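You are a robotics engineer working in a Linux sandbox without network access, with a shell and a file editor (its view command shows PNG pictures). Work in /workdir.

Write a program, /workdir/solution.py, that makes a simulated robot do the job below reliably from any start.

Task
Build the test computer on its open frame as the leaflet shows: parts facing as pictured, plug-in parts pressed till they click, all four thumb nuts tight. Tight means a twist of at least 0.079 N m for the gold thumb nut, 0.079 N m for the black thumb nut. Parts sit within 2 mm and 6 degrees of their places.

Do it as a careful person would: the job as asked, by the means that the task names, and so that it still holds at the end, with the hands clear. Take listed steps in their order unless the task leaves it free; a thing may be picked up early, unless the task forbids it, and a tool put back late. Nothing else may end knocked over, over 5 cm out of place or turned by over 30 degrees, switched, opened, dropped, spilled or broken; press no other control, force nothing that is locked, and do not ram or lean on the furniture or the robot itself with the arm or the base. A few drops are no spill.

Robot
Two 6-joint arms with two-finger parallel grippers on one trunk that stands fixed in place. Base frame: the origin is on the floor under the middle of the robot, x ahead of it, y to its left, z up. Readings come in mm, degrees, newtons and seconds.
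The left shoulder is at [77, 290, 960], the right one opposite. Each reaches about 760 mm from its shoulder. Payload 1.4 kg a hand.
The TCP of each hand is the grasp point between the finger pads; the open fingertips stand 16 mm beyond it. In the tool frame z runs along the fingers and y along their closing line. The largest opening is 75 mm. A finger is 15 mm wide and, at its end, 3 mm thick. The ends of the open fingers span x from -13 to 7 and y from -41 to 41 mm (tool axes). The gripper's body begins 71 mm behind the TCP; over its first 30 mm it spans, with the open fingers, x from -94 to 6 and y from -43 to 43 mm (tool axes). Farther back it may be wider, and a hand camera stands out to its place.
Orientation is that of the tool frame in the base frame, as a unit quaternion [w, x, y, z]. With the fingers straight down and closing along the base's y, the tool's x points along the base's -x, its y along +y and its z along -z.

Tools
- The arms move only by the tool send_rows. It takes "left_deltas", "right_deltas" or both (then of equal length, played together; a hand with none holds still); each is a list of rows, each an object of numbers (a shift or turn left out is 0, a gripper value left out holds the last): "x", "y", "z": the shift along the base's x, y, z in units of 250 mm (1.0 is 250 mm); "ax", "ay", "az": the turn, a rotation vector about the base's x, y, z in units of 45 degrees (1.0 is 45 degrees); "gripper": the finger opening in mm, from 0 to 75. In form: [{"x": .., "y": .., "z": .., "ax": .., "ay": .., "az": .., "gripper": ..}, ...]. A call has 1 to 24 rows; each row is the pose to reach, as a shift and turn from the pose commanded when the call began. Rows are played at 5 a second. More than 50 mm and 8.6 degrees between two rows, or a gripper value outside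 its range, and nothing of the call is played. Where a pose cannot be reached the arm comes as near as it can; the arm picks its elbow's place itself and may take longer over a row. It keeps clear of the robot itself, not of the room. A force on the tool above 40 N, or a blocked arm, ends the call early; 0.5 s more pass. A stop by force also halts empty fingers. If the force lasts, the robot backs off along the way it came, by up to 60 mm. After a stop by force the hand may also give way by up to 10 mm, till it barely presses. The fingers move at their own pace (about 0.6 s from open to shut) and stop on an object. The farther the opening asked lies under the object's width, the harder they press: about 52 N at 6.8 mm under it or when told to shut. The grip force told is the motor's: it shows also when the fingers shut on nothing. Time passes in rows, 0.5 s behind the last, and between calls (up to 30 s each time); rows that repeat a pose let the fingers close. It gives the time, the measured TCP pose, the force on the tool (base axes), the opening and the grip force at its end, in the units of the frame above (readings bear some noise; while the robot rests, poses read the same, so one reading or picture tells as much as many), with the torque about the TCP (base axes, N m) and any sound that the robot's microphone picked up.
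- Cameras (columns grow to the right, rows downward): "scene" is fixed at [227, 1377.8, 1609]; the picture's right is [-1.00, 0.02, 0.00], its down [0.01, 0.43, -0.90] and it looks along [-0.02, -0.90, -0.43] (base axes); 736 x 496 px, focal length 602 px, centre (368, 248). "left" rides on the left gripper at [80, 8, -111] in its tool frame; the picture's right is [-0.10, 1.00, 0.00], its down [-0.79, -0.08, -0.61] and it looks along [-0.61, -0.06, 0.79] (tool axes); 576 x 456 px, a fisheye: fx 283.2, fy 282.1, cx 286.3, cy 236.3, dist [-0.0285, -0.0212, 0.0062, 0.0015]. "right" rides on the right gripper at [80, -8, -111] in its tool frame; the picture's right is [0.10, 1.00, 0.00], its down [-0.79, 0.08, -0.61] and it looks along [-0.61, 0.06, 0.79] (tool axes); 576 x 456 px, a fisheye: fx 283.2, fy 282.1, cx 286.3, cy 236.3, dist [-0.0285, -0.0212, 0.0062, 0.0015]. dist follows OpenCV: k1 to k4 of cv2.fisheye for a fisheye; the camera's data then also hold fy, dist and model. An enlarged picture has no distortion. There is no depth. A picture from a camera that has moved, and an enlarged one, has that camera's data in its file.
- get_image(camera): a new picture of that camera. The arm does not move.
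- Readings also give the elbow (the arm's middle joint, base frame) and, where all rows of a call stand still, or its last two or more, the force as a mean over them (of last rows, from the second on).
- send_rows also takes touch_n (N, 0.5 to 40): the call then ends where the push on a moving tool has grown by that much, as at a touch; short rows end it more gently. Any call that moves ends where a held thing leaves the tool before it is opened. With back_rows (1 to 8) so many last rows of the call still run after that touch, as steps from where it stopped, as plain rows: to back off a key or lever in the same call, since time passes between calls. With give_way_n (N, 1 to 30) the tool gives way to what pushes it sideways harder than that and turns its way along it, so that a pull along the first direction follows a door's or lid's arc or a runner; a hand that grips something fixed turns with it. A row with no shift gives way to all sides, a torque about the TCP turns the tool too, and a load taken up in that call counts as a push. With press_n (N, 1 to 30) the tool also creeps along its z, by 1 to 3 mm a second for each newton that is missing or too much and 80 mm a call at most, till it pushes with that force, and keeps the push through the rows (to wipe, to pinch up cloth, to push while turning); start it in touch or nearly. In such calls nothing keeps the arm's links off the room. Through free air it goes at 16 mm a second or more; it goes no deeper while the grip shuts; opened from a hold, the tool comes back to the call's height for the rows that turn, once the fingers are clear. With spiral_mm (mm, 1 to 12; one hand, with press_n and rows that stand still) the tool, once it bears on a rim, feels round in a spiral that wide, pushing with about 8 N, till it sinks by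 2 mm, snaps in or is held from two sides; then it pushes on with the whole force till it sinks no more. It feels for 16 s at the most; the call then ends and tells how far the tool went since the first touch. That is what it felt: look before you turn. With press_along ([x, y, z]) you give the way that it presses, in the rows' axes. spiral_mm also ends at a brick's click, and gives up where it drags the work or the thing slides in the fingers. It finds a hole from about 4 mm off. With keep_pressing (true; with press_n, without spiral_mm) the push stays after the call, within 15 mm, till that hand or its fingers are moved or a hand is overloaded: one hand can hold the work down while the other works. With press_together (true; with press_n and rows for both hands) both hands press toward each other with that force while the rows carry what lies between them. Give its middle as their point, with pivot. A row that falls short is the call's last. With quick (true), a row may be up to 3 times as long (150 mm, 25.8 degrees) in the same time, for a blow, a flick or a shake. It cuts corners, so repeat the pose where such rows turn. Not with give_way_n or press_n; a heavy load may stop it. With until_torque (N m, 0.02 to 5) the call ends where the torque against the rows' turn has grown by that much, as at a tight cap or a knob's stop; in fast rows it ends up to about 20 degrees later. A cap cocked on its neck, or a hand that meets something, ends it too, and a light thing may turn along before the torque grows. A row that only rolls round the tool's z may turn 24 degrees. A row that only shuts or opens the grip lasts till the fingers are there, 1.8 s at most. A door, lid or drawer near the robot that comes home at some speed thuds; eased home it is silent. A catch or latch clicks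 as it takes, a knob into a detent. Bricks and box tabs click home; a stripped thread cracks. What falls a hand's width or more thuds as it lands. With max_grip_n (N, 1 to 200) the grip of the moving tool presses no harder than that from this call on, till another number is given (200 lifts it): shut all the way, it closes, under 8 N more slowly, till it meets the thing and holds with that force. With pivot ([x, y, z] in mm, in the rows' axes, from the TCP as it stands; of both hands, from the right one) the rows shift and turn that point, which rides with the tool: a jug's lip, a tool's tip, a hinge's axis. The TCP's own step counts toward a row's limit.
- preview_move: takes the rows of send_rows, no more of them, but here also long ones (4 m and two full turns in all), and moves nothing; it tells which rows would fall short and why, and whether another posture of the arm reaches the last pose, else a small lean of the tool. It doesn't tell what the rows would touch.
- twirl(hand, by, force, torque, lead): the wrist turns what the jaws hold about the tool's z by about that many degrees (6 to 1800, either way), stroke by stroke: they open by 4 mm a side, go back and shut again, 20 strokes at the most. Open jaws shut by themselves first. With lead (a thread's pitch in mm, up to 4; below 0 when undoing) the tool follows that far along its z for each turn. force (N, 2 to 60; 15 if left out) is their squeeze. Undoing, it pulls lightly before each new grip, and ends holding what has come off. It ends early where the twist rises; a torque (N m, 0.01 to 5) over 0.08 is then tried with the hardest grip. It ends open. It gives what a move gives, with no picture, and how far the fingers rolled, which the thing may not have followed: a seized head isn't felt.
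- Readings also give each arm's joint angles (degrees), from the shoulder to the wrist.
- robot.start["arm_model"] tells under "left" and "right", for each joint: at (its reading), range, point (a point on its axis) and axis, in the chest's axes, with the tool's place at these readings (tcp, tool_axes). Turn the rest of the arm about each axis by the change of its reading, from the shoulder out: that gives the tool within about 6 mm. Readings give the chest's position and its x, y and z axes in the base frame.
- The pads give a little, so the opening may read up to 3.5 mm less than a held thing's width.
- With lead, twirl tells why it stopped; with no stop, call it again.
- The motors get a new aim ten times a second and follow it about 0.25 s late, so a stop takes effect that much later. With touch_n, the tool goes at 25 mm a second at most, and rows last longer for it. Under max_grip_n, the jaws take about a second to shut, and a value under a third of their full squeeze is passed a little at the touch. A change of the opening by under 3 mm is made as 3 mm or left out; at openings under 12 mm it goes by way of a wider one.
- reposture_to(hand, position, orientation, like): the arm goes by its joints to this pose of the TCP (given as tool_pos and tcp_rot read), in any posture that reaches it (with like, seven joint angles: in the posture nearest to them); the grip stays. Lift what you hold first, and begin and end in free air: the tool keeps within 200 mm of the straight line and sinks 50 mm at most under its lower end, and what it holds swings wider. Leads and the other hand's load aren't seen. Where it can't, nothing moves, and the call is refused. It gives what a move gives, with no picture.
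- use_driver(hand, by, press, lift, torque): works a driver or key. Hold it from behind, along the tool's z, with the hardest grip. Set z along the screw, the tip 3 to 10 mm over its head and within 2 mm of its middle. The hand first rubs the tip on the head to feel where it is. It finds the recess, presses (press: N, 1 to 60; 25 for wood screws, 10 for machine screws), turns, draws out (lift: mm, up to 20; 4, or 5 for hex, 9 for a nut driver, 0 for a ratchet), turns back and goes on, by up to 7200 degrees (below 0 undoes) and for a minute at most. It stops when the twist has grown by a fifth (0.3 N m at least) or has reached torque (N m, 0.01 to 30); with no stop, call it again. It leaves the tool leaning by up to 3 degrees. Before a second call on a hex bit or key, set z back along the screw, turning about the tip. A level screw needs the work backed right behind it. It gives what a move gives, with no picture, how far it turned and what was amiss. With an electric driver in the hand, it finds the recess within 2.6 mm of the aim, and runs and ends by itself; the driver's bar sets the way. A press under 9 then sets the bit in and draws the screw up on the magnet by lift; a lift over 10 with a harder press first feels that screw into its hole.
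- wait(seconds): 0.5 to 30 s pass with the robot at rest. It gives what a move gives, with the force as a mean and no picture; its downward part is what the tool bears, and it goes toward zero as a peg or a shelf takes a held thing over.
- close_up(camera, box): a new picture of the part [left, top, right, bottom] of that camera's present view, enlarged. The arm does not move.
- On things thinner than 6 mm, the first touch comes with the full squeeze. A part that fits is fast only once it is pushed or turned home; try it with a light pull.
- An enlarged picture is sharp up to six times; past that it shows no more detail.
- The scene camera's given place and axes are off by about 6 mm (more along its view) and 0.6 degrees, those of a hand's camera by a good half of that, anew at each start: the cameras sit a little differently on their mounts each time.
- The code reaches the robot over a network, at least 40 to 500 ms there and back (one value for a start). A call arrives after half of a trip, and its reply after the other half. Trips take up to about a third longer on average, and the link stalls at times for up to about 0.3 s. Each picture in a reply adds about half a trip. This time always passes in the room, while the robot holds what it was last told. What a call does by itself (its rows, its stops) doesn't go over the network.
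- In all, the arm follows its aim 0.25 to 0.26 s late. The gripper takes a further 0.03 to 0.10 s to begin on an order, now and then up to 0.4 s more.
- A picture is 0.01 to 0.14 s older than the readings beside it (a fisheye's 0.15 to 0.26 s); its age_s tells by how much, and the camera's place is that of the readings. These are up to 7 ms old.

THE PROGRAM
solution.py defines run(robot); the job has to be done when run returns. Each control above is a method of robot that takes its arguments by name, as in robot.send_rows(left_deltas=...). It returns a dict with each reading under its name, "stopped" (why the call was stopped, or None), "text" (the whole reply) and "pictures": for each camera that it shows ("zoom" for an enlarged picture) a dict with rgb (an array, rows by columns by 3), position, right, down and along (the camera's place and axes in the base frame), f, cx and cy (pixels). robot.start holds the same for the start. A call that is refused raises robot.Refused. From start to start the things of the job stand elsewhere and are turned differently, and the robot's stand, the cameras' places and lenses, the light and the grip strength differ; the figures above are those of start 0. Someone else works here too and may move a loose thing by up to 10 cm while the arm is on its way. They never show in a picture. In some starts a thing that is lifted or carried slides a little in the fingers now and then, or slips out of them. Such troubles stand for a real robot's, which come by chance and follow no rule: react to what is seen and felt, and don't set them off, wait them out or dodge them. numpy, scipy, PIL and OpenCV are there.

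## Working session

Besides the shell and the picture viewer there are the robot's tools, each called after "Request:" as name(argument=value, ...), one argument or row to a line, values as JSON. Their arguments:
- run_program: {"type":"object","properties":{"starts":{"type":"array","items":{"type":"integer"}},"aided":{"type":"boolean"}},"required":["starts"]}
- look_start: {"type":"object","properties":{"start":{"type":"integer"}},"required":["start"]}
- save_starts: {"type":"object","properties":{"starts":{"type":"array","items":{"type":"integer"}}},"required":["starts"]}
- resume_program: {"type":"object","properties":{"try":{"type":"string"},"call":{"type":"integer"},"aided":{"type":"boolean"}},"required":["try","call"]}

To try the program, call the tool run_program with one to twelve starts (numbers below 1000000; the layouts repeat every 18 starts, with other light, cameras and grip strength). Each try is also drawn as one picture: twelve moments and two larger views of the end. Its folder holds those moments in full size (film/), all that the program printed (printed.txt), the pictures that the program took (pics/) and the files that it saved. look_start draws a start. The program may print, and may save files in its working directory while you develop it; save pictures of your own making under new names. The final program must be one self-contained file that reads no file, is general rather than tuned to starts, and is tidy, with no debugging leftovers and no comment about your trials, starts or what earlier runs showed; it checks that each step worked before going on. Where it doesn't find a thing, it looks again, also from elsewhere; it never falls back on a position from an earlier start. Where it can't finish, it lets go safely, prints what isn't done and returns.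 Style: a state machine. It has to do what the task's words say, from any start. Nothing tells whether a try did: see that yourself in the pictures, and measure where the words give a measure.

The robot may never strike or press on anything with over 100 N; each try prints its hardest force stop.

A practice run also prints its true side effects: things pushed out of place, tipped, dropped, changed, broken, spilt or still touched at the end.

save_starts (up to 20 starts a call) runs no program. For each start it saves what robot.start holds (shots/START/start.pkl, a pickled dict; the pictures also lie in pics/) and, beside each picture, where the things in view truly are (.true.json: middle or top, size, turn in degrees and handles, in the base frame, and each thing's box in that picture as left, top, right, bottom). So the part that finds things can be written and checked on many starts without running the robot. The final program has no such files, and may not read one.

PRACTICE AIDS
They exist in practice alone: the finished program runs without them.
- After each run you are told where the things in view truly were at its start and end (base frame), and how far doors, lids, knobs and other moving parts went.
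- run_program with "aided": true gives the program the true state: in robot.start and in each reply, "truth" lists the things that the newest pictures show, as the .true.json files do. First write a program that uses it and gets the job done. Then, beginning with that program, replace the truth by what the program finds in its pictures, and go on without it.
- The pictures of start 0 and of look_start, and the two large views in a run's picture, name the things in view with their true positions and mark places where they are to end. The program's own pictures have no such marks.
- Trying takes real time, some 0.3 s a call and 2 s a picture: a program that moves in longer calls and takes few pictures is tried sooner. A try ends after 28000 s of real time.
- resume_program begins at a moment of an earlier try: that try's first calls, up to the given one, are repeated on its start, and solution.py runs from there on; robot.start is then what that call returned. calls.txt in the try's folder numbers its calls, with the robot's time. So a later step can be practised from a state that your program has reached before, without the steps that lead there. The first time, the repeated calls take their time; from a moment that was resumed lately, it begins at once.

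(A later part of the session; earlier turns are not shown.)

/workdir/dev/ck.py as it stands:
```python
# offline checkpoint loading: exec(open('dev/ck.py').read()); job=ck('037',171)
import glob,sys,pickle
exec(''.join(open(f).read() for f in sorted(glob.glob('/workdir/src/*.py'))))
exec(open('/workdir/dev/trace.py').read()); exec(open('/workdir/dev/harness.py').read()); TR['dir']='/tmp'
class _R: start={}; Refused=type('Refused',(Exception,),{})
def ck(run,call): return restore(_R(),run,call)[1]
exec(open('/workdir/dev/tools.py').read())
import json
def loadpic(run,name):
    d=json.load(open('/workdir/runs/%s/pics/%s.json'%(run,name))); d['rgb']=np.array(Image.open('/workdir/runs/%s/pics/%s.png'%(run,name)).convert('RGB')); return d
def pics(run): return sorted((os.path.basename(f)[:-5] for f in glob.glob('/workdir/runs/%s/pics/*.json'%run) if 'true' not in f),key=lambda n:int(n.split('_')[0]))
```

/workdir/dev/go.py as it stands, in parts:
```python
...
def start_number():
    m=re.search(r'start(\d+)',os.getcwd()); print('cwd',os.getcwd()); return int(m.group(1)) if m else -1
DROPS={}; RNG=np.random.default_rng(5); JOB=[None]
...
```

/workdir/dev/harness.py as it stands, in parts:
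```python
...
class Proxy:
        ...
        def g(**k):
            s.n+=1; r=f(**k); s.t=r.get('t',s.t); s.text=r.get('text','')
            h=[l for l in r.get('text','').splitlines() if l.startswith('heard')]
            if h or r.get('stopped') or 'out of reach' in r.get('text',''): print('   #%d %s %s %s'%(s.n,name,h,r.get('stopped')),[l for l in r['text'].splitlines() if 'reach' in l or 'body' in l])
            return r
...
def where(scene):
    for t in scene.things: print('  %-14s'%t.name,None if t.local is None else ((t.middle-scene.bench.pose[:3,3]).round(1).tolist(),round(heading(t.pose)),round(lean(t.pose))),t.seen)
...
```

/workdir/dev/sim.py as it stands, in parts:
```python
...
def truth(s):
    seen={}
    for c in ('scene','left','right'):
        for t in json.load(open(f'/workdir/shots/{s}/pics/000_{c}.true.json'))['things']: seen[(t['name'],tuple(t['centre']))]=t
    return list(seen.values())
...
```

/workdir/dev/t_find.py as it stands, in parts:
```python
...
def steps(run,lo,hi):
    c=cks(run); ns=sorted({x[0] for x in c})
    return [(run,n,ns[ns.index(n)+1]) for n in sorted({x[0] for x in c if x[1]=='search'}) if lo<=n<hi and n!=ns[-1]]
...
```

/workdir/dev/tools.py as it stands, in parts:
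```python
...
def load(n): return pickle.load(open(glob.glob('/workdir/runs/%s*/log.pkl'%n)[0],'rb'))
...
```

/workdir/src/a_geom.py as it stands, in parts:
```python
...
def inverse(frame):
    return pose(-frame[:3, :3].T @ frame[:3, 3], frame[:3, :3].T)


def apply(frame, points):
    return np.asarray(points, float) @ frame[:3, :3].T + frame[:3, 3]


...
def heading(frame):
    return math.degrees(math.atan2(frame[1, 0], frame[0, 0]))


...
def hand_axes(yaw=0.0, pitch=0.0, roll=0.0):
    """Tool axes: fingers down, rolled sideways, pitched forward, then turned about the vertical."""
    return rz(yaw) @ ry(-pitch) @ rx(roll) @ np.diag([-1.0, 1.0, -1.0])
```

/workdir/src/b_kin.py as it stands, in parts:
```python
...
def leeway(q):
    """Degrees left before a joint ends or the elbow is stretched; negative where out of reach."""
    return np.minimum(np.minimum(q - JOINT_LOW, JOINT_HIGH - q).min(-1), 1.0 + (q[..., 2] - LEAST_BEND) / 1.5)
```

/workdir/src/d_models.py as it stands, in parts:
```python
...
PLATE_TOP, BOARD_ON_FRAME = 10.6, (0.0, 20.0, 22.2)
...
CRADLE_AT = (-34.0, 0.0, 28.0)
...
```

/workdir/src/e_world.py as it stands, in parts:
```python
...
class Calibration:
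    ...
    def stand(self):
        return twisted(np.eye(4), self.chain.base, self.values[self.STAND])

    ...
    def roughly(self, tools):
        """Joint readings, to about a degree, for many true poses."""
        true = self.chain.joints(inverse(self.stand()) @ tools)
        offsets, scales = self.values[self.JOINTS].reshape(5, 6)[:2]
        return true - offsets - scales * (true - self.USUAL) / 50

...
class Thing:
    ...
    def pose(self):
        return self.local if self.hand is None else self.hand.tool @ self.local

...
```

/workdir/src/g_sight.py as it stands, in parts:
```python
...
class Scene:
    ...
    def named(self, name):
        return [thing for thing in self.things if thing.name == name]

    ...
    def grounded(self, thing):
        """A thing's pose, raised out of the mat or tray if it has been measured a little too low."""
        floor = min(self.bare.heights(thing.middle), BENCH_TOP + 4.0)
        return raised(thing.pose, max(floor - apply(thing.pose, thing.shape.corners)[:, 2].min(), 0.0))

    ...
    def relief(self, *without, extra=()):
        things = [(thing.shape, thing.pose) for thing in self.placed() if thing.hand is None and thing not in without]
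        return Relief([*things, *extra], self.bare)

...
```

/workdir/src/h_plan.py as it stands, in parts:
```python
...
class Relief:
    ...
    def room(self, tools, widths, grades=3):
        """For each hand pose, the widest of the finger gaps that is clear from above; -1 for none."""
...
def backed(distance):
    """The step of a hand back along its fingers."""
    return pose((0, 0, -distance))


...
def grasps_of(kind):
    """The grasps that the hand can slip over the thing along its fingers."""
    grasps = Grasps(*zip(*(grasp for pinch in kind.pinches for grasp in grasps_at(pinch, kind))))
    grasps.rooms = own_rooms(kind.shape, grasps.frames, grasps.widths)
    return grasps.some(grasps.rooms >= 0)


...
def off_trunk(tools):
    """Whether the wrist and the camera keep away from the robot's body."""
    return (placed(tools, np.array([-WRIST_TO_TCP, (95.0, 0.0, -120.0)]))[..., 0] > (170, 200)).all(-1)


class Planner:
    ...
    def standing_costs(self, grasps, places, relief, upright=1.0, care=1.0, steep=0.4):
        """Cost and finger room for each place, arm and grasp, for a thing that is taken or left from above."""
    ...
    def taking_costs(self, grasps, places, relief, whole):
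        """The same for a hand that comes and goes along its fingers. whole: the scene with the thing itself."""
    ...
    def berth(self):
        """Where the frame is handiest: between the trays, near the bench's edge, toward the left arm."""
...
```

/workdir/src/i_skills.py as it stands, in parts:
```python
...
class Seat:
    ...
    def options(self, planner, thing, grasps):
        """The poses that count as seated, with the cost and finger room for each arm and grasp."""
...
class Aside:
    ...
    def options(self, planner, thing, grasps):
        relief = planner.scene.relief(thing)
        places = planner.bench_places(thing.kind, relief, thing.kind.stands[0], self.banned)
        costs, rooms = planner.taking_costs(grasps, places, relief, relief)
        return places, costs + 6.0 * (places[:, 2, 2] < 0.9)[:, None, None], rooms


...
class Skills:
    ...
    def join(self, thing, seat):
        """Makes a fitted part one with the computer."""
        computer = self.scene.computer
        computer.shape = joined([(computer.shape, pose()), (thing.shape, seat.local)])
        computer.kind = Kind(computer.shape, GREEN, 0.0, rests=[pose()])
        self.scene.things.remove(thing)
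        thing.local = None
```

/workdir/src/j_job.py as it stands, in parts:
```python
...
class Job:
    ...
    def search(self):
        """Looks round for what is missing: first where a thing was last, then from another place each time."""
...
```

```bash
cd /workdir; grep -B6 -A6 "heard: pop" runs/043_start4/printed.txt runs/049_start23/printed.txt | grep -v " meas " | cut -c1-190; awk '/checkpoint 7[0-9][0-9] deliver cooler/{p=1} /pick fan/{p=0} p' runs/063_start21/printed.txt | grep -vE " meas " | cut -c1-170 | head -30;  sed -n 703,760p runs/063_start21/printed.txt | grep meas | cut -c1-150; ls runs/063_start21/film
```

```text
runs/043_start4/printed.txt-close_on miss [ 0.99 -3.12  3.11]
runs/043_start4/printed.txt-close_on miss [-0.52 -0.28  3.21]
runs/043_start4/printed.txt-close_on miss [-0.3  -0.86  2.19]
runs/043_start4/printed.txt-close_on miss [1.3  0.62 0.46]
runs/043_start4/printed.txt-gripped 6.2 7.0
runs/043_start4/printed.txt:   #1563 send_rows ['heard: pop'] None []
runs/043_start4/printed.txt-choose drive deliver right 1.58 20.4 [ 0.26 -0.01 -0.97] [464.06 -45.89 751.48]
runs/043_start4/printed.txt-== checkpoint 1563 deliver drive t=3605 real=5423
--
runs/049_start23/printed.txt-bear 4.0 [-0.77  0.8 ] [1.22 2.36] [ 0.  -0.3 -1.5] 
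runs/049_start23/printed.txt-lower [-0.29  0.1 ] [1.16 1.74] [ 0.9 -0.6 -0.8] 
runs/049_start23/printed.txt-bear 6.0 [-0.54  0.39] [0.61 1.72] [0.3 1.1 2.4] 
runs/049_start23/printed.txt-bear 12.0 [-1.13  1.75] [-1.3   0.42] [-2.8  0.5  7.9] 
runs/049_start23/printed.txt-   #1112 send_rows ['heard: snap'] None []
runs/049_start23/printed.txt-bear 18.0 [-0.79  1.62] [-4.   -1.76] [-1.6  0.4 14.7] heard: snap
runs/049_start23/printed.txt:   #1114 send_rows ['heard: pop'] None []
runs/049_start23/printed.txt-== checkpoint 1115 check cooler t=2603 real=4263
runs/049_start23/printed.txt-!!!! TIME CAP
226 meas frame         ok  q0.64 s0.60 c0.69 n185 su1.5 tw[-0.2 -0.7  0.7 -0.  -0.1 -0.2] @[455.7 158.6 740.9]
227 meas fan           ok  q0.63 s0.59 c0.67 n386 su0.6 tw[ 0.1  0.5  0.1  0.3 -0.1  0.3] @[432.2 168.7 870.2]
228 meas frame         ok  q0.63 s0.58 c0.70 n176 su3.3 tw[ 0.3  1.2 -0.2  0.1 -0.   0.1] @[456.1 160.5 740. ]
229 meas fan           ok  q0.63 s0.57 c0.69 n398 su0.2 tw[-0.  0.  0.  0.  0.  0.] @[437.9 167.1 860.9]
230 meas frame         ok  q0.65 s0.60 c0.71 n216 su1.1 tw[-0.1 -0.2  0.2 -0.   0.1 -0. ] @[455.7 159.1 740.4]
231 meas fan           ok  q0.69 s0.61 c0.78 n283 su0.9 tw[-0.   0.9 -1.5 -1.1 -0.1 -0.3] @[438.4 168.8 842. ]
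232 meas frame         ok  q0.57 s0.55 c0.60 n250 su1.5 tw[ 0.2  0.7  0.3 -0.   0.1  0.1] @[455.9 160.1 740.6]
233 meas fan           ok  q0.65 s0.65 c0.64 n454 su2.5 tw[-0.4 -0.7 -0.4  0.8  0.1 -0. ] @[438.2 168.2 841.6]
234 meas frame         ok  q0.54 s0.51 c0.57 n220 su1.1 tw[ 0.3 -0.5  0.4 -0.1 -0.  -0. ] @[456.2 158.9 740.6]
235 meas fan           ok  q0.65 s0.69 c0.61 n467 su0.6 tw[ 0.1 -0.  -2.   0.1  0.2 -0.2] @[438.8 168.1 841.6]
236 meas frame         ok  q0.57 s0.53 c0.62 n247 su1.4 tw[-0.2  0.5 -0.2  0.1  0.1 -0. ] @[455.6 160.  740. ]
237 meas fan           ok  q0.63 s0.63 c0.64 n462 su0.8 tw[-0.1  0.1  0.1 -0.   0.1 -0. ] @[438.7 168.2 841.7]
238 meas frame         ok  q0.55 s0.51 c0.60 n235 su0.8 tw[ 0.5 -0.3  0.1 -0.1 -0.   0.1] @[456.5 159.  740.3]
239 meas fan           ok  q0.63 s0.64 c0.63 n461 su0.4 tw[-0.2  0.1 -1.4 -0.  -0.3 -0. ] @[438.7 168.1 842.1]
240 meas fan           ok  q0.53 s0.54 c0.53 n448 su0.7 tw[-0.6  0.1  0.5  0.1 -0.1 -0.2] @[438.1 168.2 842.6]
241 meas frame         ok  q0.58 s0.56 c0.59 n224 su1.3 tw[ 0.1  0.4  0.3 -0.   0.1  0. ] @[456.1 159.8 740.6]
242 meas fan           ok  q0.63 s0.62 c0.64 n462 su1.0 tw[ 0.2  0.3 -0.4 -0.   0.1  0.3] @[438.6 168.5 842. ]
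243 meas frame         ok  q0.56 s0.55 c0.58 n239 su1.3 tw[ 0.2  0.6 -0.3  0.1  0.1  0.1] @[456.2 160.2 739.9]
244 meas fan           ok  q0.64 s0.67 c0.62 n464 su1.7 tw[-0.2 -0.   1.8  0.   0.3  0.3] @[438.7 168.2 840. ]
245 meas button        ok  q0.67 s0.76 c0.58 n341 su1.9 tw[ 1.9  2.  -2.1  0.1  0.1  0.2] @[727.1 295.7 745.9]
246 meas button        BAD q0.01 s0.00 c0.01 n367 su0.8 tw[-4.2 -4.7 -0.1 -0.   0.   0.1] @[597.1 290.8 747.9]
00_0s.png
01_51s.png
02_135s.png
03_218s.png
04_437s.png
05_673s.png
06_923s.png
07_1140s.png
08_1558s.png
09_1925s.png
10_2491s.png
11_2653s.png
```

```bash
cd /workdir; cat > /tmp/d1.py <<'E'
exec(open('/workdir/dev/ck.py').read())
job=ck('063_start20',290)
S=job.scene; P=job.planner
where(S); print(S.bench.pose.round(2)); print(S.computer.pose.round(2), job.berth.round(1))
t=S.named('mainboard')[0]; g=grasps_of(t.kind); print(len(g.frames), t.pose.round(2))
start,rooms=P.taking_costs(g,S.grounded(t)[None],S.relief(t),S.relief())
st,_=P.standing_costs(g,S.grounded(t)[None],S.relief(t),steep=0.12)
places,costs,r=job.steps[0].options(P,t,g)
for k in range(len(g.frames)):
    print(k,g.frames[k][:3,3].round(0),g.frames[k][:3,2].round(2),g.frames[k][:3,0].round(2),'take',start[0,:,k].round(1),'stand',st[0,:,k].round(1),'put',costs[0,:,k].round(1))
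E
OMP_NUM_THREADS=1 python3 /tmp/d1.py 2>&1 | cut -c1-200
```

```text
  mainboard      ([-0.3, 0.7, 34.8], 0, 0) True
  processor      ([-146.7, 62.2, 18.4], 0, 0) True
  contact frame  ([-146.0, -27.3, 20.1], 1, 0) True
  memory         ([-166.3, -505.2, 20.0], 0, 5) True
  memory         ([-125.1, -505.2, 20.1], 0, 2) True
  power module   ([-144.9, -621.5, 23.1], 0, 0) True
  drive          ([-20.0, -568.2, 54.2], 0, 0) True
  card           ([-0.4, -625.1, 42.7], 0, 1) True
  cooler         ([-135.5, -709.7, 25.3], -176, 118) True
  fan            ([-63.0, -474.5, 44.2], 0, 0) True
  frame          ([-138.9, -244.3, 16.4], 2, 0) True
  heat sink      ([-103.7, 134.9, 9.0], -90, 0) True
  gold nut       ([-140.3, 154.1, 7.5], -7, 0) True
  gold nut       ([-147.1, -593.8, 11.4], 45, 0) True
  button         ([-64.3, 135.2, 8.0], -90, 90) True
  black nut      ([-183.5, 134.8, 7.4], 45, 0) True
  black nut      ([152.2, -48.8, 7.4], -3, 0) True
[[  1.     0.     0.   613.72]
 [  0.     1.     0.   264.23]
 [  0.     0.     1.   740.  ]
 [  0.     0.     0.     1.  ]]
[[  1.    -0.03   0.   474.75]
 [  0.03   1.     0.    19.89]
 [ -0.    -0.     1.   740.12]
 [  0.     0.     0.     1.  ]] [[  1.   -0.    0.  479.7]
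 [  0.    1.    0.   22.2]
 [ -0.   -0.    1.  740. ]
 [  0.    0.    0.    1. ]]
16 [[  1.    -0.     0.   613.18]
 [  0.     1.     0.   264.86]
 [ -0.    -0.     1.   761.52]
 [  0.     0.     0.     1.  ]]
0 [-54.   0.  17.] [ 0.  0. -1.] [-0.  1.  0.] take [inf inf] stand [inf inf] put [5.1 inf]
1 [-54.   0.  17.] [ 0.  0. -1.] [ 0. -1.  0.] take [inf inf] stand [4.8 inf] put [ inf 15.3]
2 [-54.  -4.  18.] [ 0.    0.26 -0.97] [-0.    0.97  0.26] take [inf inf] stand [inf inf] put [inf inf]
3 [-54.  -4.  18.] [ 0.    0.26 -0.97] [ 0.   -0.97 -0.26] take [inf inf] stand [inf inf] put [inf 4.3]
4 [-54.  -8.  18.] [ 0.    0.5  -0.87] [-0.    0.87  0.5 ] take [inf inf] stand [inf inf] put [inf inf]
5 [-54.  -8.  18.] [ 0.    0.5  -0.87] [ 0.   -0.87 -0.5 ] take [inf inf] stand [inf inf] put [inf 6.6]
6 [-54. -13.  17.] [ 0.    0.71 -0.71] [ 0.   -0.71 -0.71] take [inf inf] stand [inf inf] put [ inf 13.6]
7 [-54. -19.  14.] [ 0.    0.87 -0.5 ] [ 0.   -0.5  -0.87] take [inf inf] stand [inf inf] put [inf inf]
8 [-54. -29.  11.] [ 0.    0.97 -0.26] [ 0.   -0.26 -0.97] take [inf inf] stand [inf inf] put [inf inf]
9 [-54.  29.  11.] [ 0.   -0.97 -0.26] [ 0.    0.26 -0.97] take [inf inf] stand [inf inf] put [inf inf]
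10 [-54.  19.  14.] [ 0.   -0.87 -0.5 ] [ 0.    0.5  -0.87] take [inf inf] stand [inf inf] put [inf inf]
11 [-54.  13.  17.] [ 0.   -0.71 -0.71] [ 0.    0.71 -0.71] take [inf inf] stand [inf inf] put [13.9  inf]
12 [-54.   8.  18.] [ 0.   -0.5  -0.87] [ 0.    0.87 -0.5 ] take [inf inf] stand [5.4 inf] put [6.6 inf]
13 [-54.   8.  18.] [ 0.   -0.5  -0.87] [ 0.   -0.87  0.5 ] take [inf inf] stand [inf inf] put [7.6 inf]
14 [-54.   4.  18.] [ 0.   -0.26 -0.97] [ 0.    0.97 -0.26] take [inf inf] stand [6.1 inf] put [4.2 inf]
15 [-54.   4.  18.] [ 0.   -0.26 -0.97] [ 0.   -0.97  0.26] take [inf inf] stand [5.3 inf] put [6.2 inf]
```

```bash
cd /workdir; cat >> /tmp/d1.py <<'E'
print('-----')
A=job.arms[0]
for k in (0,1,12,13,14,15):
    tool=S.grounded(t)@g.frames[k]
    for b in (0,25,55):
        T=(tool@backed(b))[None]
        print(k,b,T[0,:3,3].round(0),A.calibration.roughly(T).round(1),A.calibration.leeway(T).round(1),leeway(A.calibration.roughly(T)).round(1),S.relief().room(T,g.widths[[k]]+2*2.7,1),off_trunk(T))
print(BOARD_ON_FRAME,CRADLE_AT)
E
OMP_NUM_THREADS=1 python3 /tmp/d1.py 2>&1 | sed -n '/-----/,$p' | cut -c1-200; cat src/b_kin.py | sed -n 1,85p; sed -n '/class Calibration/,/class Thing/p' src/e_world.py
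```

```text
-----
0 0 [560. 265. 779.] [[ 11.1  77.8  26.6  80.7  88.6 -86.4]] [-2.6] [-2.6] [0] [ True]
0 25 [560. 265. 804.] [[ 11.   79.6  17.2  88.3  88.6 -86.4]] [-8.9] [-8.9] [0] [ True]
0 55 [560. 265. 834.] [[ 11.   78.5  12.2  94.3  88.6 -86.4]] [-12.2] [-12.2] [0] [ True]
1 0 [560. 265. 779.] [[ 1.5 71.9 38.7 74.6 88.8 84.5]] [5.5] [5.5] [0] [ True]
1 25 [560. 265. 804.] [[ 1.5 70.8 35.  79.3 88.8 84.5]] [3.] [3.] [0] [ True]
1 55 [560. 265. 834.] [[ 1.4 71.4 27.  86.7 88.8 84.5]] [-2.3] [-2.3] [0] [ True]
12 0 [560. 273. 780.] [[  0.4  71.7  39.   74.4  58.6 -97. ]] [5.6] [5.6] [0] [ True]
12 25 [560. 286. 801.] [[ -0.9  71.4  34.6  79.9  58.6 -98.6]] [2.7] [2.7] [0] [ True]
12 55 [560. 301. 827.] [[  -2.6   73.2   24.9   88.6   58.7 -100.5]] [-3.7] [-3.7] [0] [ True]
13 0 [560. 273. 780.] [[-7.9 81.7 28.9 79.3 59.1 73.9]] [-1.1] [-1.1] [0] [ True]
13 25 [560. 286. 801.] [[-9.2 83.3 20.5 86.7 59.2 72.3]] [-6.7] [-6.7] [0] [ True]
13 55 [560. 301. 827.] [[-10.9  84.3  12.2  94.9  59.4  70.5]] [-12.2] [-12.2] [0] [ True]
14 0 [560. 269. 780.] [[  5.8  71.7  37.4  74.5  73.7 -91.4]] [4.6] [4.6] [0] [ True]
14 25 [560. 275. 804.] [[  5.1  70.8  33.7  79.3  73.7 -92.2]] [2.2] [2.2] [0] [ True]
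14 55 [560. 283. 833.] [[  4.2  71.7  25.3  87.1  73.7 -93.1]] [-3.5] [-3.5] [0] [ True]
15 0 [560. 269. 780.] [[-3.5 74.  38.  74.1 73.8 79.4]] [5.] [5.] [0] [ True]
15 25 [560. 275. 804.] [[-4.2 73.1 34.5 78.8 73.8 78.6]] [2.7] [2.7] [0] [ True]
15 55 [560. 283. 833.] [[-5.1 73.7 26.6 86.3 73.9 77.7]] [-2.6] [-2.6] [0] [ True]
(0.0, 20.0, 22.2) (-34.0, 0.0, 28.0)

# ---------------------------------------------------------------- kinematics

JOINT_LOW = np.array([-100.0, -88.0, 2.0, -88.0, 12.0, -118.0])
JOINT_HIGH = np.array([100.0, 118.0, 165.0, 88.0, 168.0, 118.0])
STRAIGHT, LEAST_BEND = 13.8, 32.0  # elbow angles; between the two the arm does not keep steady
UPPER_ARM = 264.0
FOREARM = np.array([245.0, 0.0, 60.0])
WRIST_LINK = 74.0
WRIST_TO_TCP = np.array([44.0, 0.0, 166.3])
FLANGE = np.array([[0.0, 0.0, 1.0], [0.0, 1.0, 0.0], [-1.0, 0.0, 0.0]])


class Chain:
    """Forward and inverse kinematics of one arm."""

    def __init__(self, side):
        self.mirror = 1.0 if side == "left" else -1.0
        self.base = np.array([60.0, 300.0 * self.mirror, 960.0])

    def links(self, q):
        """Points and axes of the six joints, and the tool's pose."""
        m = self.mirror
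        swing = rz(-m * q[0])
        shoulder = self.base + swing[:, 0] * 20.0
        elbow = shoulder + swing @ ry(q[1])[:, 2] * UPPER_ARM
        knuckle = elbow + swing @ ry(q[1] + q[2] - 90) @ FOREARM
        link = swing @ ry(q[1] + q[2] + q[3] - 90)
        wrist = knuckle + link[:, 0] * WRIST_LINK
        axes = link @ rz(m * (q[4] - 90)) @ rx(-m * q[5]) @ FLANGE
        points = np.array([self.base, shoulder, elbow, knuckle, wrist, wrist])
        side = swing[:, 1]
        hinges = np.array([-m * UP, side, side, side, m * link[:, 2], -m * axes[:, 2]])
        return points, hinges, pose(wrist + axes @ WRIST_TO_TCP, axes)

    def tool(self, q):
        return self.links(q)[2]

    def jacobian(self, q):
        """Shift (mm) and turn (degrees) of the tool for one degree at each joint."""
        points, hinges, tool = self.links(q)
        return np.vstack([np.radians(np.cross(hinges, tool[:3, 3] - points)).T, hinges.T])

    def joints(self, tools):
        """Joint angles for one or many tool poses, with the elbow up. Too far a pose gives an overstretched elbow."""
        m = self.mirror
        axes = tools[..., :3, :3]
        wrist = tools[..., :3, 3] - axes @ WRIST_TO_TCP - self.base
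        azimuth = np.arctan2(wrist[..., 1], wrist[..., 0])
        cos, sin = np.cos(azimuth)[..., None], np.sin(azimuth)[..., None]
        rows = axes @ FLANGE.T
        forward, side = cos * rows[..., 0, :] + sin * rows[..., 1, :], cos * rows[..., 1, :] - sin * rows[..., 0, :]
        pitch = np.arctan2(-rows[..., 2, 0], forward[..., 0])
        bend = np.arcsin(np.clip(side[..., 0], -1, 1))
        roll = np.arctan2(-side[..., 2], side[..., 1])
        ahead = np.hypot(wrist[..., 0], wrist[..., 1]) - 20.0 - WRIST_LINK * np.cos(pitch)
        above = wrist[..., 2] + WRIST_LINK * np.sin(pitch)
        reach, fore = np.hypot(ahead, above), math.hypot(FOREARM[0], FOREARM[2])
        inner = np.arccos(np.clip((UPPER_ARM ** 2 + reach ** 2 - fore ** 2) / (2 * UPPER_ARM * reach), -1, 1))
        crook = np.arccos(np.clip((reach ** 2 - UPPER_ARM ** 2 - fore ** 2) / (2 * UPPER_ARM * fore), -1, 1))
        second = np.arctan2(ahead, above) - inner
        third = crook + math.atan2(FOREARM[2], FOREARM[0]) - np.maximum(reach / (UPPER_ARM + fore) - 1, 0)
        fourth = wrap(pitch + np.pi / 2 - second - third, 2 * np.pi)
        return np.degrees(np.stack([-m * azimuth, second, third, fourth, np.pi / 2 + m * bend, -m * roll], -1))

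    def motors(self, tools, q):
        """The middles of the housings that stand out round the wrist, for one or many tool poses and their joint angles."""
        azimuth, pitch = np.radians(-self.mirror * q[..., 0]), np.radians(q[..., 1:4].sum(-1) - 90)
        level = np.stack([np.cos(azimuth), np.sin(azimuth), 0 * azimuth], -1)
        cos, sin = np.cos(pitch)[..., None], np.sin(pitch)[..., None]
        along, outward = cos * level - sin * UP, sin * level + cos * UP
        wrist = tools[..., :3, 3] - tools[..., :3, :3] @ WRIST_TO_TCP
        return np.stack([wrist + 52.0 * outward, wrist + 88.0 * outward, wrist - WRIST_LINK * along], -2)

    def bones(self, q):
        """Points along the middles of the forearm, the wrist, its motor and the hand."""
        points, _, tool = self.links(q)
        wrist = points[4]
        ends = (points[2:4], (points[3], wrist), (wrist, self.motors(tool, q)[1]), (wrist, wrist + 100.0 * tool[:3, 2]))
        return np.vstack([np.linspace(first, last, 8) for first, last in ends])


def leeway(q):
    """Degrees left before a joint ends or the elbow is stretched; negative where out of reach."""
    return np.minimum(np.minimum(q - JOINT_LOW, JOINT_HIGH - q).min(-1), 1.0 + (q[..., 2] - LEAST_BEND) / 1.5)
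class Calibration:
    """Where a hand and its camera truly are for given joint readings."""

    STAND, JOINTS, DRIFT, MOUNT = slice(0, 6), slice(6, 36), slice(30, 36), slice(36, 42)
    WANDER = np.array([0.07, 0.1, 0.12, 0.25, 0.2, 0.2])
    SPREAD = np.concatenate([(1.0, 1.0, 2.0, 0.15, 0.15, 0.15), (0.5, 0.8, 1.5, 3.0, 1.8, 2.0),
                             (0.2, 0.4, 0.3, 0.6, 1.2, 0.3), (0.01, 0.6, 1.0, 3.0, 5.0, 12.0),
                             (0.08, 0.05, 0.03, 0.05, 0.06, 0.05), WANDER, (3.0, 3.0, 3.5, 0.35, 0.35, 0.5)])
    USUAL = np.array([0.0, 30.0, 80.0, 50.0, 90.0, 0.0])

    def __init__(self, chain, mount, belief):
        self.chain, self.mount, self.belief = chain, mount, belief
        self.values = np.zeros(len(self.SPREAD))
        belief.enrol(self, np.diag(self.SPREAD ** 2))

    def correct(self, change):
        self.values = self.values + change

    def terms(self, posture):
        """Each joint's error is made of an offset, a scale error, sag, backlash and a slow drift."""
        points, hinges, tool = self.chain.links(posture.q)
        weight = (np.cross(UP, apply(tool, (-35.0, 0.0, -95.0)) - points) * hinges).sum(1) / 300
        return np.hstack([np.eye(6), np.diag((posture.q - self.USUAL) / 50), np.diag(weight),
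                          np.diag(posture.trend), np.eye(6)])

    def stand(self):
        return twisted(np.eye(4), self.chain.base, self.values[self.STAND])

    def errors(self, posture):
        return self.terms(posture) @ self.values[self.JOINTS]

    def tool(self, posture):
        return self.stand() @ self.chain.tool(posture.q + self.errors(posture))

    def eye(self, posture):
        return self.tool(posture) @ twisted(self.mount, self.mount[:3, 3], self.values[self.MOUNT])

    def tool_rows(self, posture, point):
        """How the hand's twist about a point depends on the filter's state."""
        points, hinges, _ = self.chain.links(posture.q + self.errors(posture))
        points, hinges = apply(self.stand(), points), hinges @ self.stand()[:3, :3].T
        block = np.zeros((6, len(self.values)))
        block[:, self.STAND] = lever(pose(points[0]), point)
        block[:, self.JOINTS] = np.vstack([np.radians(np.cross(hinges, point - points)).T, hinges.T]) @ self.terms(posture)
        return self.belief.rows(self, block)

    def eye_rows(self, posture, point):
        rows = self.tool_rows(posture, point)
        rows[:, self.slot][:, self.MOUNT] = lever(pose(self.eye(posture)[:3, 3], self.tool(posture)[:3, :3]), point)
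        return rows

    def wander(self, distance):
        """Lets the drift forget itself over a distance (degrees) that the joints have moved."""
        keep = math.exp(-distance / 60.0)
        index = np.arange(self.slot.start, self.slot.stop)[self.DRIFT]
        covariance = self.belief.covariance
        covariance[index] *= keep
        covariance[:, index] *= keep
        covariance[index, index] += (1 - keep ** 2) * self.WANDER ** 2
        self.values[self.DRIFT] *= keep

    def exact(self, tool, trend=np.zeros(6)):
        """Joint readings at which the hand truly has a pose."""
        true = q = self.chain.joints(inverse(self.stand()) @ tool)
        for _ in range(3):
            q = true - self.errors(Posture(q, trend))
        return q

    def roughly(self, tools):
        """Joint readings, to about a degree, for many true poses."""
        true = self.chain.joints(inverse(self.stand()) @ tools)
        offsets, scales = self.values[self.JOINTS].reshape(5, 6)[:2]
        return true - offsets - scales * (true - self.USUAL) / 50

    def leeway(self, tools):
        return leeway(self.roughly(tools))


class Thing:
```

```bash
cd /workdir; for d in runs/049_start24 runs/05* runs/060* runs/063_start21; do if grep -q "deliver fan" $d/printed.txt 2>/dev/null; then echo "== $d"; awk '/checkpoint.*deliver fan/{p=1} /accept fan/{p=0} p' $d/printed.txt | grep -E "inspect|heard|Trouble" | cut -c1-110 | tail -8;  awk '/checkpoint.*check cooler/{p=1} /accept cooler/{p=0} p' $d/printed.txt | grep -E "inspect|heard|Trouble" | cut -c1-110 | sed 's/^/   cooler: /'; fi; done
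```

```text
== runs/049_start24
   #861 send_rows ['heard: snap'] None []
press 27.0 [-1.53 -0.2  -3.95] [ 0.21  0.29 -0.14] [ 0.6  0.2 25.9] heard: snap
inspect [-0.73 -0.29] 0.78 1.14
Trouble in 'pick': the right arm was stopped: stopped in row 7 (right hand): the arm was blocked; the commande
Trouble in 'put_down': the left arm was stopped: out of reach
   #923 send_rows ['heard: snap'] None []
bear 27.0 [-0.74  0.82] [-2.73 -2.53] [-2.  -1.9 24.6] heard: snap
inspect [0.07 0.07] -0.02 0.07
   cooler: inspect [0.25 0.14] 0.28 0.34
   cooler: Trouble in 'deliver': row 1 steps farther than a row can; nothing moved
   cooler: Trouble in 'deliver': row 1 steps farther than a row can; nothing moved
   cooler: inspect [0.2  0.18] 1.68 1.89
   cooler:    #861 send_rows ['heard: snap'] None []
   cooler: press 27.0 [-1.53 -0.2  -3.95] [ 0.21  0.29 -0.14] [ 0.6  0.2 25.9] heard: snap
   cooler: inspect [-0.73 -0.29] 0.78 1.14
   cooler: Trouble in 'pick': the right arm was stopped: stopped in row 7 (right hand): the arm was blocked; the commande
   cooler: Trouble in 'put_down': the left arm was stopped: out of reach
   cooler:    #923 send_rows ['heard: snap'] None []
   cooler: bear 27.0 [-0.74  0.82] [-2.73 -2.53] [-2.  -1.9 24.6] heard: snap
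   cooler: inspect [0.07 0.07] -0.02 0.07
== runs/050_start28
Trouble in 'pick': the drive is not between the fingers
Trouble in 'pick': the drive is not between the fingers
Trouble in 'hand_over': the left arm was stopped: out of reach
Trouble in 'hand_over': the left arm was stopped: out of reach
   #1491 send_rows ['heard: thud'] None []
Trouble in 'deliver': DROP card at [408.  45. 936.]
Trouble in 'deliver': DROP card at [438. 156. 882.]
Trouble in 'deliver': next
== runs/051_start34
   #1294 send_rows ['heard: snap'] None []
bear 18.0 [ 3.38 -2.26] [-0.8 -0.1] [ 0.3  0.7 17.8] heard: snap
inspect [-0.01  0.24] 0.25 0.67
inspect [ 0.58 -2.61] 0.8 4.5
inspect [ 0.68 -0.21] -3.61 -2.58
inspect [ 0.31 -1.4 ] 0.14 0.9
inspect [-0.26 -0.9 ] 0.23 0.45
Not sure: the card is down in its socket, but no click was heard
   cooler: inspect [-1.16 -1.9 ] 0.37 1.65
   cooler:    #1008 send_rows ['heard: snap'] None []
   cooler: press 27.0 [ 0.34  0.52 -3.28] [ 0.56 -0.15  0.1 ] [-1.   0.  24.6] heard: snap
   cooler: inspect [ 0.56 -0.22] -0.32 -0.17
   cooler: inspect [ 0.54 -0.18] 1.97 2.16
   cooler:    #1061 send_rows ['heard: snap'] None []
   cooler: press 21.0 [-2.13 -0.88 -2.44] [ 0.27  0.63 -0.09] [-0.1  0.5 19.6] heard: snap
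   cooler: inspect [-0.53  0.44] 1.29 1.46
   cooler:    #1074 send_rows ['heard: thud'] stopped in row 7 (left hand): the held thing left the tool; the commanded p
   cooler: Trouble in 'deliver': the left arm was stopped: stopped in row 7 (left hand): the held thing left the tool; th
   cooler: Trouble in 'search': no button is to be seen
   cooler: Trouble in 'search': no button is to be seen
   cooler: Trouble in 'search': no button is to be seen
   cooler: Trouble in 'search': no button is to be seen
   cooler:    #1294 send_rows ['heard: snap'] None []
   cooler: bear 18.0 [ 3.38 -2.26] [-0.8 -0.1] [ 0.3  0.7 17.8] heard: snap
   cooler: inspect [-0.01  0.24] 0.25 0.67
   cooler: inspect [ 0.58 -2.61] 0.8 4.5
   cooler: inspect [ 0.68 -0.21] -3.61 -2.58
   cooler: inspect [ 0.31 -1.4 ] 0.14 0.9
   cooler: inspect [-0.26 -0.9 ] 0.23 0.45
   cooler: Not sure: the card is down in its socket, but no click was heard
== runs/052_start26
inspect [ 0.03 -0.06] 0.06 0.14
   #947 send_rows ['heard: snap'] None []
bear 18.0 [-3.92 -1.44] [-4.7  -3.38] [-1.   1.2 16.8] heard: snap
inspect [-0.09  0.06] 0.66 0.71
inspect [ 0.09 -0.59] 1.39 3.07
   #996 send_rows ['heard: snap'] None []
press [ -0.02  -4.42 -30.68] [-3.41 -3.43 -6.05] [-0.71  1.   -0.12] [ 2.   2.3 30.4] heard: snap
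inspect [ 0.21 -0.6 ] -0.23 0.19
   cooler: inspect [ 0.29 -0.29] 0.85 0.93
   cooler:    #809 send_rows ['heard: snap'] None []
   cooler: press [ -0.09   0.07 -21.61] [-4.25 -1.02 -5.74] [ 0.25  1.01 -0.13] [-2.   0.9 20.6] heard: snap
   cooler: inspect [0.32 0.48] 0.01 0.13
== runs/054_start30
inspect [-0.22 -0.06] 2.06 2.27
   #755 send_rows ['heard: snap'] None []
press [ -0.21   0.03 -31.  ] [-1.46  1.97 -6.88] [0.75 0.54 0.05] [ 0.2 -0.5 27.7] heard: snap
inspect [-0.3   0.08] 0.68 0.86
   cooler: inspect [ 0.18 -0.18] 0.09 0.12
== runs/055_start45
inspect [-0.21 -0.13] 1.93 2.34
   #935 send_rows ['heard: snap'] None []
press [ -0.15   0.05 -25.04] [-4.21 -1.83 -5.63] [-0.03  1.01 -0.35] [-0.2  0.4 24.6] heard: snap
inspect [-0.26  0.07] 1.07 1.25
   cooler: inspect [ 0.33 -0.12] 0.82 0.94
   cooler:    #753 send_rows ['heard: snap'] None []
   cooler: press [ -0.11   0.05 -22.93] [-4.08  2.29 -6.28] [ 1.    0.75 -0.04] [ 0.3  0.7 22.8] heard: snap
   cooler: inspect [0.28 0.07] -0.32 -0.16
== runs/055_start52
inspect [0.73 0.23] 1.95 3.05
   #991 send_rows ['heard: snap'] None []
press [ -0.07  -0.01 -27.  ] [-1.75 -0.23 -4.2 ] [ 0.25  0.87 -0.11] [-1.2  0.2 25.2] heard: snap
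inspect [-0.4   0.22] 0.44 0.78
   cooler: inspect [0.22 0.24] 1.42 1.48
   cooler:    #891 send_rows ['heard: snap'] None []
   cooler: press [ -0.05   0.06 -27.  ] [ 2.09  1.4  -2.58] [ 0.56 -0.38  0.06] [-2.1  0.2 24.9] heard: snap
   cooler: inspect [ 0.35 -0.21] -0.31 -0.09
== runs/056_start69
inspect [-1.    0.58] 0.37 0.48
inspect [0.97 0.44] -0.34 1.73
inspect [1.33 0.88] 0.73 1.4
inspect [1.09 0.44] -0.44 -0.07
inspect [1.07 0.43] -0.53 0.14
inspect [1.05 0.4 ] -0.44 0.36
inspect [1.06 0.38] 0.01 0.9
Not sure: the fan is down in its socket, but no click was heard
   cooler: inspect [0.61 0.85] 1.41 1.54
   cooler:    #283 send_rows ['heard: snap'] None []
   cooler: press 27 31.22 0.42 [ 0.34  0.58 -2.39] [ 0.73 -0.18 -0.13] [-1.3  0.2 25.8] heard: snap
   cooler: inspect [-0.57  0.58] 0.28 0.33
== runs/060_start32
inspect [-0.11  0.01] -0.02 0.06
inspect [-0.05  0.21] 1.59 1.85
   #1108 send_rows ['heard: snap'] None []
press 21.0 -0.73 [-2.18 -0.84 -1.74] [-0.12  0.42 -0.61] [-0.7  0.6 20.2] heard: snap
inspect [ 0.06 -0.2 ] -0.04 0.02
inspect [ 0.49 -0.24] 0.51 3.99
   #1172 send_rows ['heard: snap'] stopped in row 2 (left hand): the force on the tool passed its limit at 43 
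inspect [ 0.13 -0.3 ] 0.54 0.68
   cooler: inspect [ 0.25 -0.07] 0.99 1.17
   cooler:    #803 send_rows ['heard: snap'] None []
   cooler: press 21.0 0.16 [ 0.23 -1.38 -1.38] [-0.4   0.14 -0.24] [-0.4  0.2 20.5] heard: snap
   cooler: inspect [0.16 0.18] 0.17 0.22
== runs/060_start35
inspect [-1.  -1.9] 4.86 14.87
inspect [-0.07  0.2 ] 0.83 5.47
inspect [ 0.39 -3.04] 1.63 10.64
Trouble in 'check': the fan does not sit right
inspect [0.33 0.1 ] 2.45 2.55
   #981 send_rows ['heard: snap'] None []
press 27.0 -2.16 [-2.18  1.03 -4.78] [ 0.05  0.76 -0.16] [ 0.   0.6 25.5] heard: snap
inspect [-0.38 -0.22] 0.9 1.07
   cooler: inspect [ 0.5  -0.64] 0.66 0.93
   cooler:    #793 send_rows ['heard: snap'] None []
   cooler: press 27.0 -2.68 [-2.71  0.75 -5.44] [-0.26  0.8  -0.15] [ 0.2 -0.6 26.5] heard: snap
   cooler: inspect [-0.33 -0.44] 0.38 0.72
== runs/063_start21
   #801 send_rows ['heard: pop'] None []
bear 4.0 [-1.92 -0.51] [11.65 11.92] [ 0.1  1.  -0.6] heard: pop
inspect [0.25 0.15] 3.09 4.65
inspect [-0.17  0.09] 3.34 3.56
inspect [0.03 0.07] 3.97 4.1
   #845 send_rows ['heard: snap'] None []
press 21.0 -10.07 [-10.07   1.18  -5.77] [0.33 2.83 0.  ] [-1.8 -0.4 19.6] heard: snap
inspect [-0.4  -0.14] 1.21 1.34
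   cooler: inspect [ 0.25 -0.33] 1.67 1.78
   cooler:    #730 send_rows ['heard: snap'] None []
   cooler: press 21.0 -3.32 [-3.4  -1.98 -5.09] [-0.52  0.95  0.05] [ 2.1 -0.3 19.9] heard: snap
   cooler: inspect [0.34 0.43] 0.17 0.28
```

```bash
cd /workdir; grep -h -o "\['heard[^]]*\]" runs/*/printed.txt | sort | uniq -c; cat runs/063_start21/ck0805.txt | head -30; sed -n '/^class Thing/,$p' src/e_world.py
```

```text
      3 ['heard: pop']
    116 ['heard: snap']
      8 ['heard: thud']
      3 ['heard: thud, thud']
t: 1940.8
left_tool_pos: [459.6, 146.8, 932.7]
left_tcp_rot: [0.028, 0.741, 0.67, 0.012]
left_ft_force: [0.2, 0.3, 0.2]
left_moment: [0.0, 0.0, 0.01]
left_gripper_width: 38.2
left_gripper_force: 0.1
left_joint angles: [26.5, 35.9, 0.0, 67.9, 72.7, 90.0, -69.3]
left_elbow: [215.9, 222.0, 1174.0]
right_tool_pos: [349.3, -428.5, 1000.1]
right_tcp_rot: [0.069, 0.089, 0.994, -0.01]
right_ft_force: [-0.4, -0.4, -0.5]
right_moment: [-0.01, -0.01, 0.02]
right_gripper_width: 39.4
right_gripper_force: 0.1
right_joint angles: [-23.0, 12.1, 0.0, 85.8, 74.3, 88.6, -12.6]
right_elbow: [129.0, -328.9, 1217.8]
left joints allow a turn about the tool's z of: [40.0, -190.0]
chest position: [-0.0, -0.1, 960.0]
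chest axes: [[1.0, 0.0, 0.0], [0.0, 1.0, 0.0], [0.0, 0.0, 1.0]]
stops so far: 1, the hardest at 40 Nclass Thing:
    """A thing on the bench or in a hand. Its pose is kept in the world, or in the tool frame while it is held."""

    def __init__(self, name, kind, belief):
        self.name, self.kind, self.shape, self.belief = name, kind, kind.shape, belief
        self.local, self.hand, self.width, self.seen, self.last, self.certain = None, None, 0.0, False, None, True
        belief.enrol(self, np.zeros((6, 6)))

    @property
    def pose(self):
        return self.local if self.hand is None else self.hand.tool @ self.local

    @property
    def middle(self):
        return apply(self.pose, self.shape.middle)

    def put(self, local, covariance, hand=None):
        self.local, self.hand, self.seen = local, hand, self.seen and hand is None
        self.belief.reset(self, covariance)

    def put_on(self, carrier, local, covariance):
        self.local, self.hand = carrier.pose @ local, None
        self.belief.derive(self, carrier.rows(self.middle), covariance)

    def square_up(self):
        """Of the poses that look the same, takes the one that is most like a listed way of resting."""
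        poses = [self.local @ pose(axes=rz(360 * k / self.kind.repeats)) for k in range(self.kind.repeats)]
        if self.kind.repeats > 4 and 45 < lean(self.local) < 135:
            self.local = max(poses, key=lambda frame: max(frame[2, :3] @ rest[2, :3] for rest in self.kind.rests))

    def forget(self):
        self.last, self.local, self.hand, self.seen = self.pose, None, None, False

    def correct(self, change):
        if self.local is not None:
            self.local = twisted(self.local, apply(self.local, self.shape.middle), change)

    def rows(self, point):
        """How the thing's twist about a point depends on the filter's state."""
        if self.hand is None:
            return self.belief.rows(self, lever(pose(self.middle), point))
        own = self.belief.rows(self, lever(pose(self.middle, self.hand.tool[:3, :3]), point))
        return own + self.hand.calibration.tool_rows(self.hand.posture, point)
```

```bash
cd /workdir; cat > /tmp/d2.py <<'E'
exec(open('/workdir/dev/ck.py').read())
import re
def board(s):
    for c in ('scene','left','right'):
        for t in json.load(open(f'/workdir/shots/{s}/pics/000_{c}.true.json'))['things']:
            if 'mainboard' in t['name']: return np.array(t['centre'][:2])
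print({s:tuple(board(s).astype(int).tolist()) for s in range(18)})
seen=set()
for d in sorted(glob.glob('/workdir/runs/0[456]*_start*'),reverse=True):
    s=int(re.search(r'start(\d+)',d).group(1)); cks=sorted(glob.glob(d+'/ck*.pkl'))
    if s in seen or len(cks)<8: continue
    try: job=ck(os.path.basename(d),int(cks[len(cks)//2][-8:-4]))
    except Exception as e: print(d,'x',repr(e)[:60]); continue
    seen.add(s); S=job.scene; out=[]
    for a in S.arms:
        rel=inverse(a.calibration.stand())@S.bench.pose
        T=pose(apply(S.bench.pose,(-54 if a.side=='left' else -100,0 if a.side=='left' else -535,39)),hand_axes(90*a.chain.mirror,0))
        out.append('%s d=%s z%.0f yaw%.1f off=%s'%(a.side[0],(rel[:2,3]-board(s%18)).round(0),rel[2,3]-740,heading(rel),a.calibration.values[6:12].round(1)))
    print(s,board(s%18),' | '.join(out))
E
OMP_NUM_THREADS=1 python3 /tmp/d2.py 2>&1 | cut -c1-220
```

```text
{0: (565, 395), 1: (565, 395), 2: (615, 245), 3: (615, 395), 4: (515, 295), 5: (615, 345), 6: (515, 295), 7: (615, 445), 8: (615, 245), 9: (613, 293), 10: (515, 395), 11: (515, 245), 12: (565, 345), 13: (565, 345), 14: (
21 [615. 395.] l d=[-24.   6.] z1 yaw1.2 off=[-0.9  0.4  0.2  5.  -0.4  4. ] | r d=[-21.   5.] z-1 yaw1.1 off=[ 1.6 -0.6  0.4  1.1  2.7 -1.5]
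20 [615. 245.] l d=[15. -4.] z-13 yaw-0.2 off=[-0.1  0.2  0.4 -4.6  0.8  6.9] | r d=[14. -2.] z-13 yaw-0.2 off=[-0.4  0.5 -0.5 -3.2 -0.   0.3]
35 [565. 295.] l d=[-9. -1.] z-8 yaw0.3 off=[-1.1  0.5  0.3  0.6 -2.7  1.7] | r d=[-9.  3.] z-8 yaw0.5 off=[-0.5  0.5 -0.1  0.3 -2.  -1.7]
32 [565. 445.] l d=[ 11. -24.] z-10 yaw-2.1 off=[ 2.1  0.2  0.6 -3.2 -1.   1.4] | r d=[  6. -22.] z-4 yaw-2.1 off=[-2.  -0.  -0.   5.3  1.2 -1.3]
69 [565. 295.] l d=[13.  9.] z-9 yaw0.6 off=[-0.3  0.1  0.5 -4.5  1.6 -1.9] | r d=[14.  9.] z-7 yaw0.6 off=[ 0.3  0.6 -1.1 -4.2 -1.2  0.1]
63 [613. 293.] l d=[-11.   4.] z-12 yaw0.3 off=[-0.3  0.7  0.2  1.4  0.2  1.4] | r d=[-11.   5.] z-12 yaw0.3 off=[-0.1  1.  -0.8  1.6 -0.2  0.6]
52 [615. 345.] l d=[ 8. -9.] z-8 yaw-1.1 off=[ 1.3  0.4 -0.1 -2.4  0.9 -0.6] | r d=[  6. -12.] z-6 yaw-1.1 off=[-0.7  0.3 -0.9  1.8  0.8 -3.5]
45 [613. 293.] l d=[-10.   3.] z-13 yaw0.2 off=[-0.2  1.1  0.5  1.3  0.1  1.4] | r d=[-10.   4.] z-12 yaw0.3 off=[-0.2  0.9 -0.4  1.3 -0.3  0.6]
30 [565. 345.] l d=[-7.  8.] z-6 yaw0.6 off=[-0.2  0.4  0.3  0.3  1.7 -0.5] | r d=[-7.  9.] z-8 yaw0.6 off=[-0.   0.3 -0.3 -0.2 -2.1  0.6]
19 [565. 395.] l d=[-1.  5.] z-8 yaw0.1 off=[ 0.7  0.5  0.5 -1.2  3.1  0. ] | r d=[-1.  4.] z-7 yaw0.1 off=[ 0.4 -0.1  0.2 -0.8  1.   3.3]
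51 [565. 295.] l d=[14.  9.] z-9 yaw0.6 off=[-0.2  0.   0.3 -4.5  1.5 -2. ] | r d=[14.  9.] z-8 yaw0.6 off=[ 0.3  0.6 -0.8 -4.4 -1.1  0.1]
26 [615. 245.] l d=[-8.  0.] z-10 yaw0.2 off=[0.3 0.5 0.3 0.4 0.7 0. ] | r d=[-9. -0.] z-8 yaw0.1 off=[ 0.2  0.6 -0.7  1.6  0.3 -2.5]
34 [615. 345.] l d=[ 6. -9.] z-6 yaw-0.9 off=[ 1.4  0.1  0.1 -2.5  1.  -0.4] | r d=[  4. -12.] z-3 yaw-0.9 off=[-0.8  0.1 -0.8  1.6  0.8 -3.7]
27 [613. 293.] l d=[-10.   1.] z-13 yaw0.1 off=[-0.1  1.2  0.3  1.3  0.1  1.4] | r d=[-10.   4.] z-12 yaw0.2 off=[-0.1  1.  -0.6  1.7 -0.3  0.6]
28 [515. 395.] l d=[-0.  1.] z-5 yaw0.7 off=[-1.1  0.4  0.1 -0.9 -1.9  2.2] | r d=[2. 3.] z-7 yaw0.7 off=[ 1.  -0.4  0.9 -3.3  1.9  0. ]
25 [615. 445.] l d=[-5.  6.] z-6 yaw0.6 off=[ 0.   0.1  1.  -1.2  1.8  1.1] | r d=[-4.  6.] z-6 yaw0.6 off=[ 0.2 -0.  -0.5 -0.7 -0.2  1.8]
24 [515. 295.] l d=[-7.  9.] z-7 yaw1.3 off=[-1.4  0.2  0.3  0.3 -0.7 -0.6] | r d=[-6. 10.] z-7 yaw1.4 off=[ 0.8  0.  -0.  -2.9 -1.5 -4.9]
23 [615. 345.] l d=[-14.   1.] z-8 yaw0.1 off=[ 0.2  0.3  1.   1.3  0.7 -2.4] | r d=[-14.   1.] z-7 yaw0.1 off=[ 0.2  0.3 -0.6  2.7 -0.1 -1.1]
18 [565. 395.] l d=[-15.  -3.] z-2 yaw-0.2 off=[0.8 0.  0.3 2.7 1.2 3.2] | r d=[-17.  -4.] z-3 yaw-0.2 off=[-0.5  0.2 -0.4  4.4 -0.3 -3.3]
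33 [565. 295.] l d=[15.  9.] z-7 yaw0.7 off=[-0.2  0.4 -0.1 -3.9  1.6 -1.7] | r d=[15.  9.] z-7 yaw0.7 off=[ 0.1  0.6 -1.3 -4.5 -1.4 -0.2]
22 [515. 295.] l d=[-11.  -3.] z-6 yaw-0.3 off=[ 0.1 -0.1  0.3  1.3 -0.6  0.9] | r d=[-12.  -2.] z-6 yaw-0.3 off=[-0.5  0.4 -0.5  3.1 -0.9 -2.8]
4 [515. 295.] l d=[-11.  -5.] z-6 yaw-0.4 off=[ 0.3  0.7  0.2  1.1 -0.7  1.1] | r d=[-13.  -5.] z-5 yaw-0.4 off=[-0.8  0.2 -0.2  3.5 -0.8 -2.8]
11 [515. 245.] l d=[-11.  11.] z-12 yaw1.4 off=[-0.9  1.4  0.   1.5  1.3  1. ] | r d=[-7.  8.] z-13 yaw1.3 off=[ 1.8  0.9 -0.3 -3.1  2.3  2.8]
10 [515. 395.] l d=[ 1. -2.] z-6 yaw0.5 off=[-0.9  0.5 -0.4 -0.7 -2.   2.3] | r d=[ 3. -1.] z-6 yaw0.5 off=[ 0.6 -0.2 -0.3 -2.5  1.8 -0.4]
7 [615. 445.] l d=[-3.  4.] z-6 yaw0.4 off=[ 0.3  0.1  0.8 -1.2  1.8  1.1] | r d=[-3.  4.] z-5 yaw0.3 off=[ 0.1  0.1  0.6 -1.2 -0.1  1.9]
```

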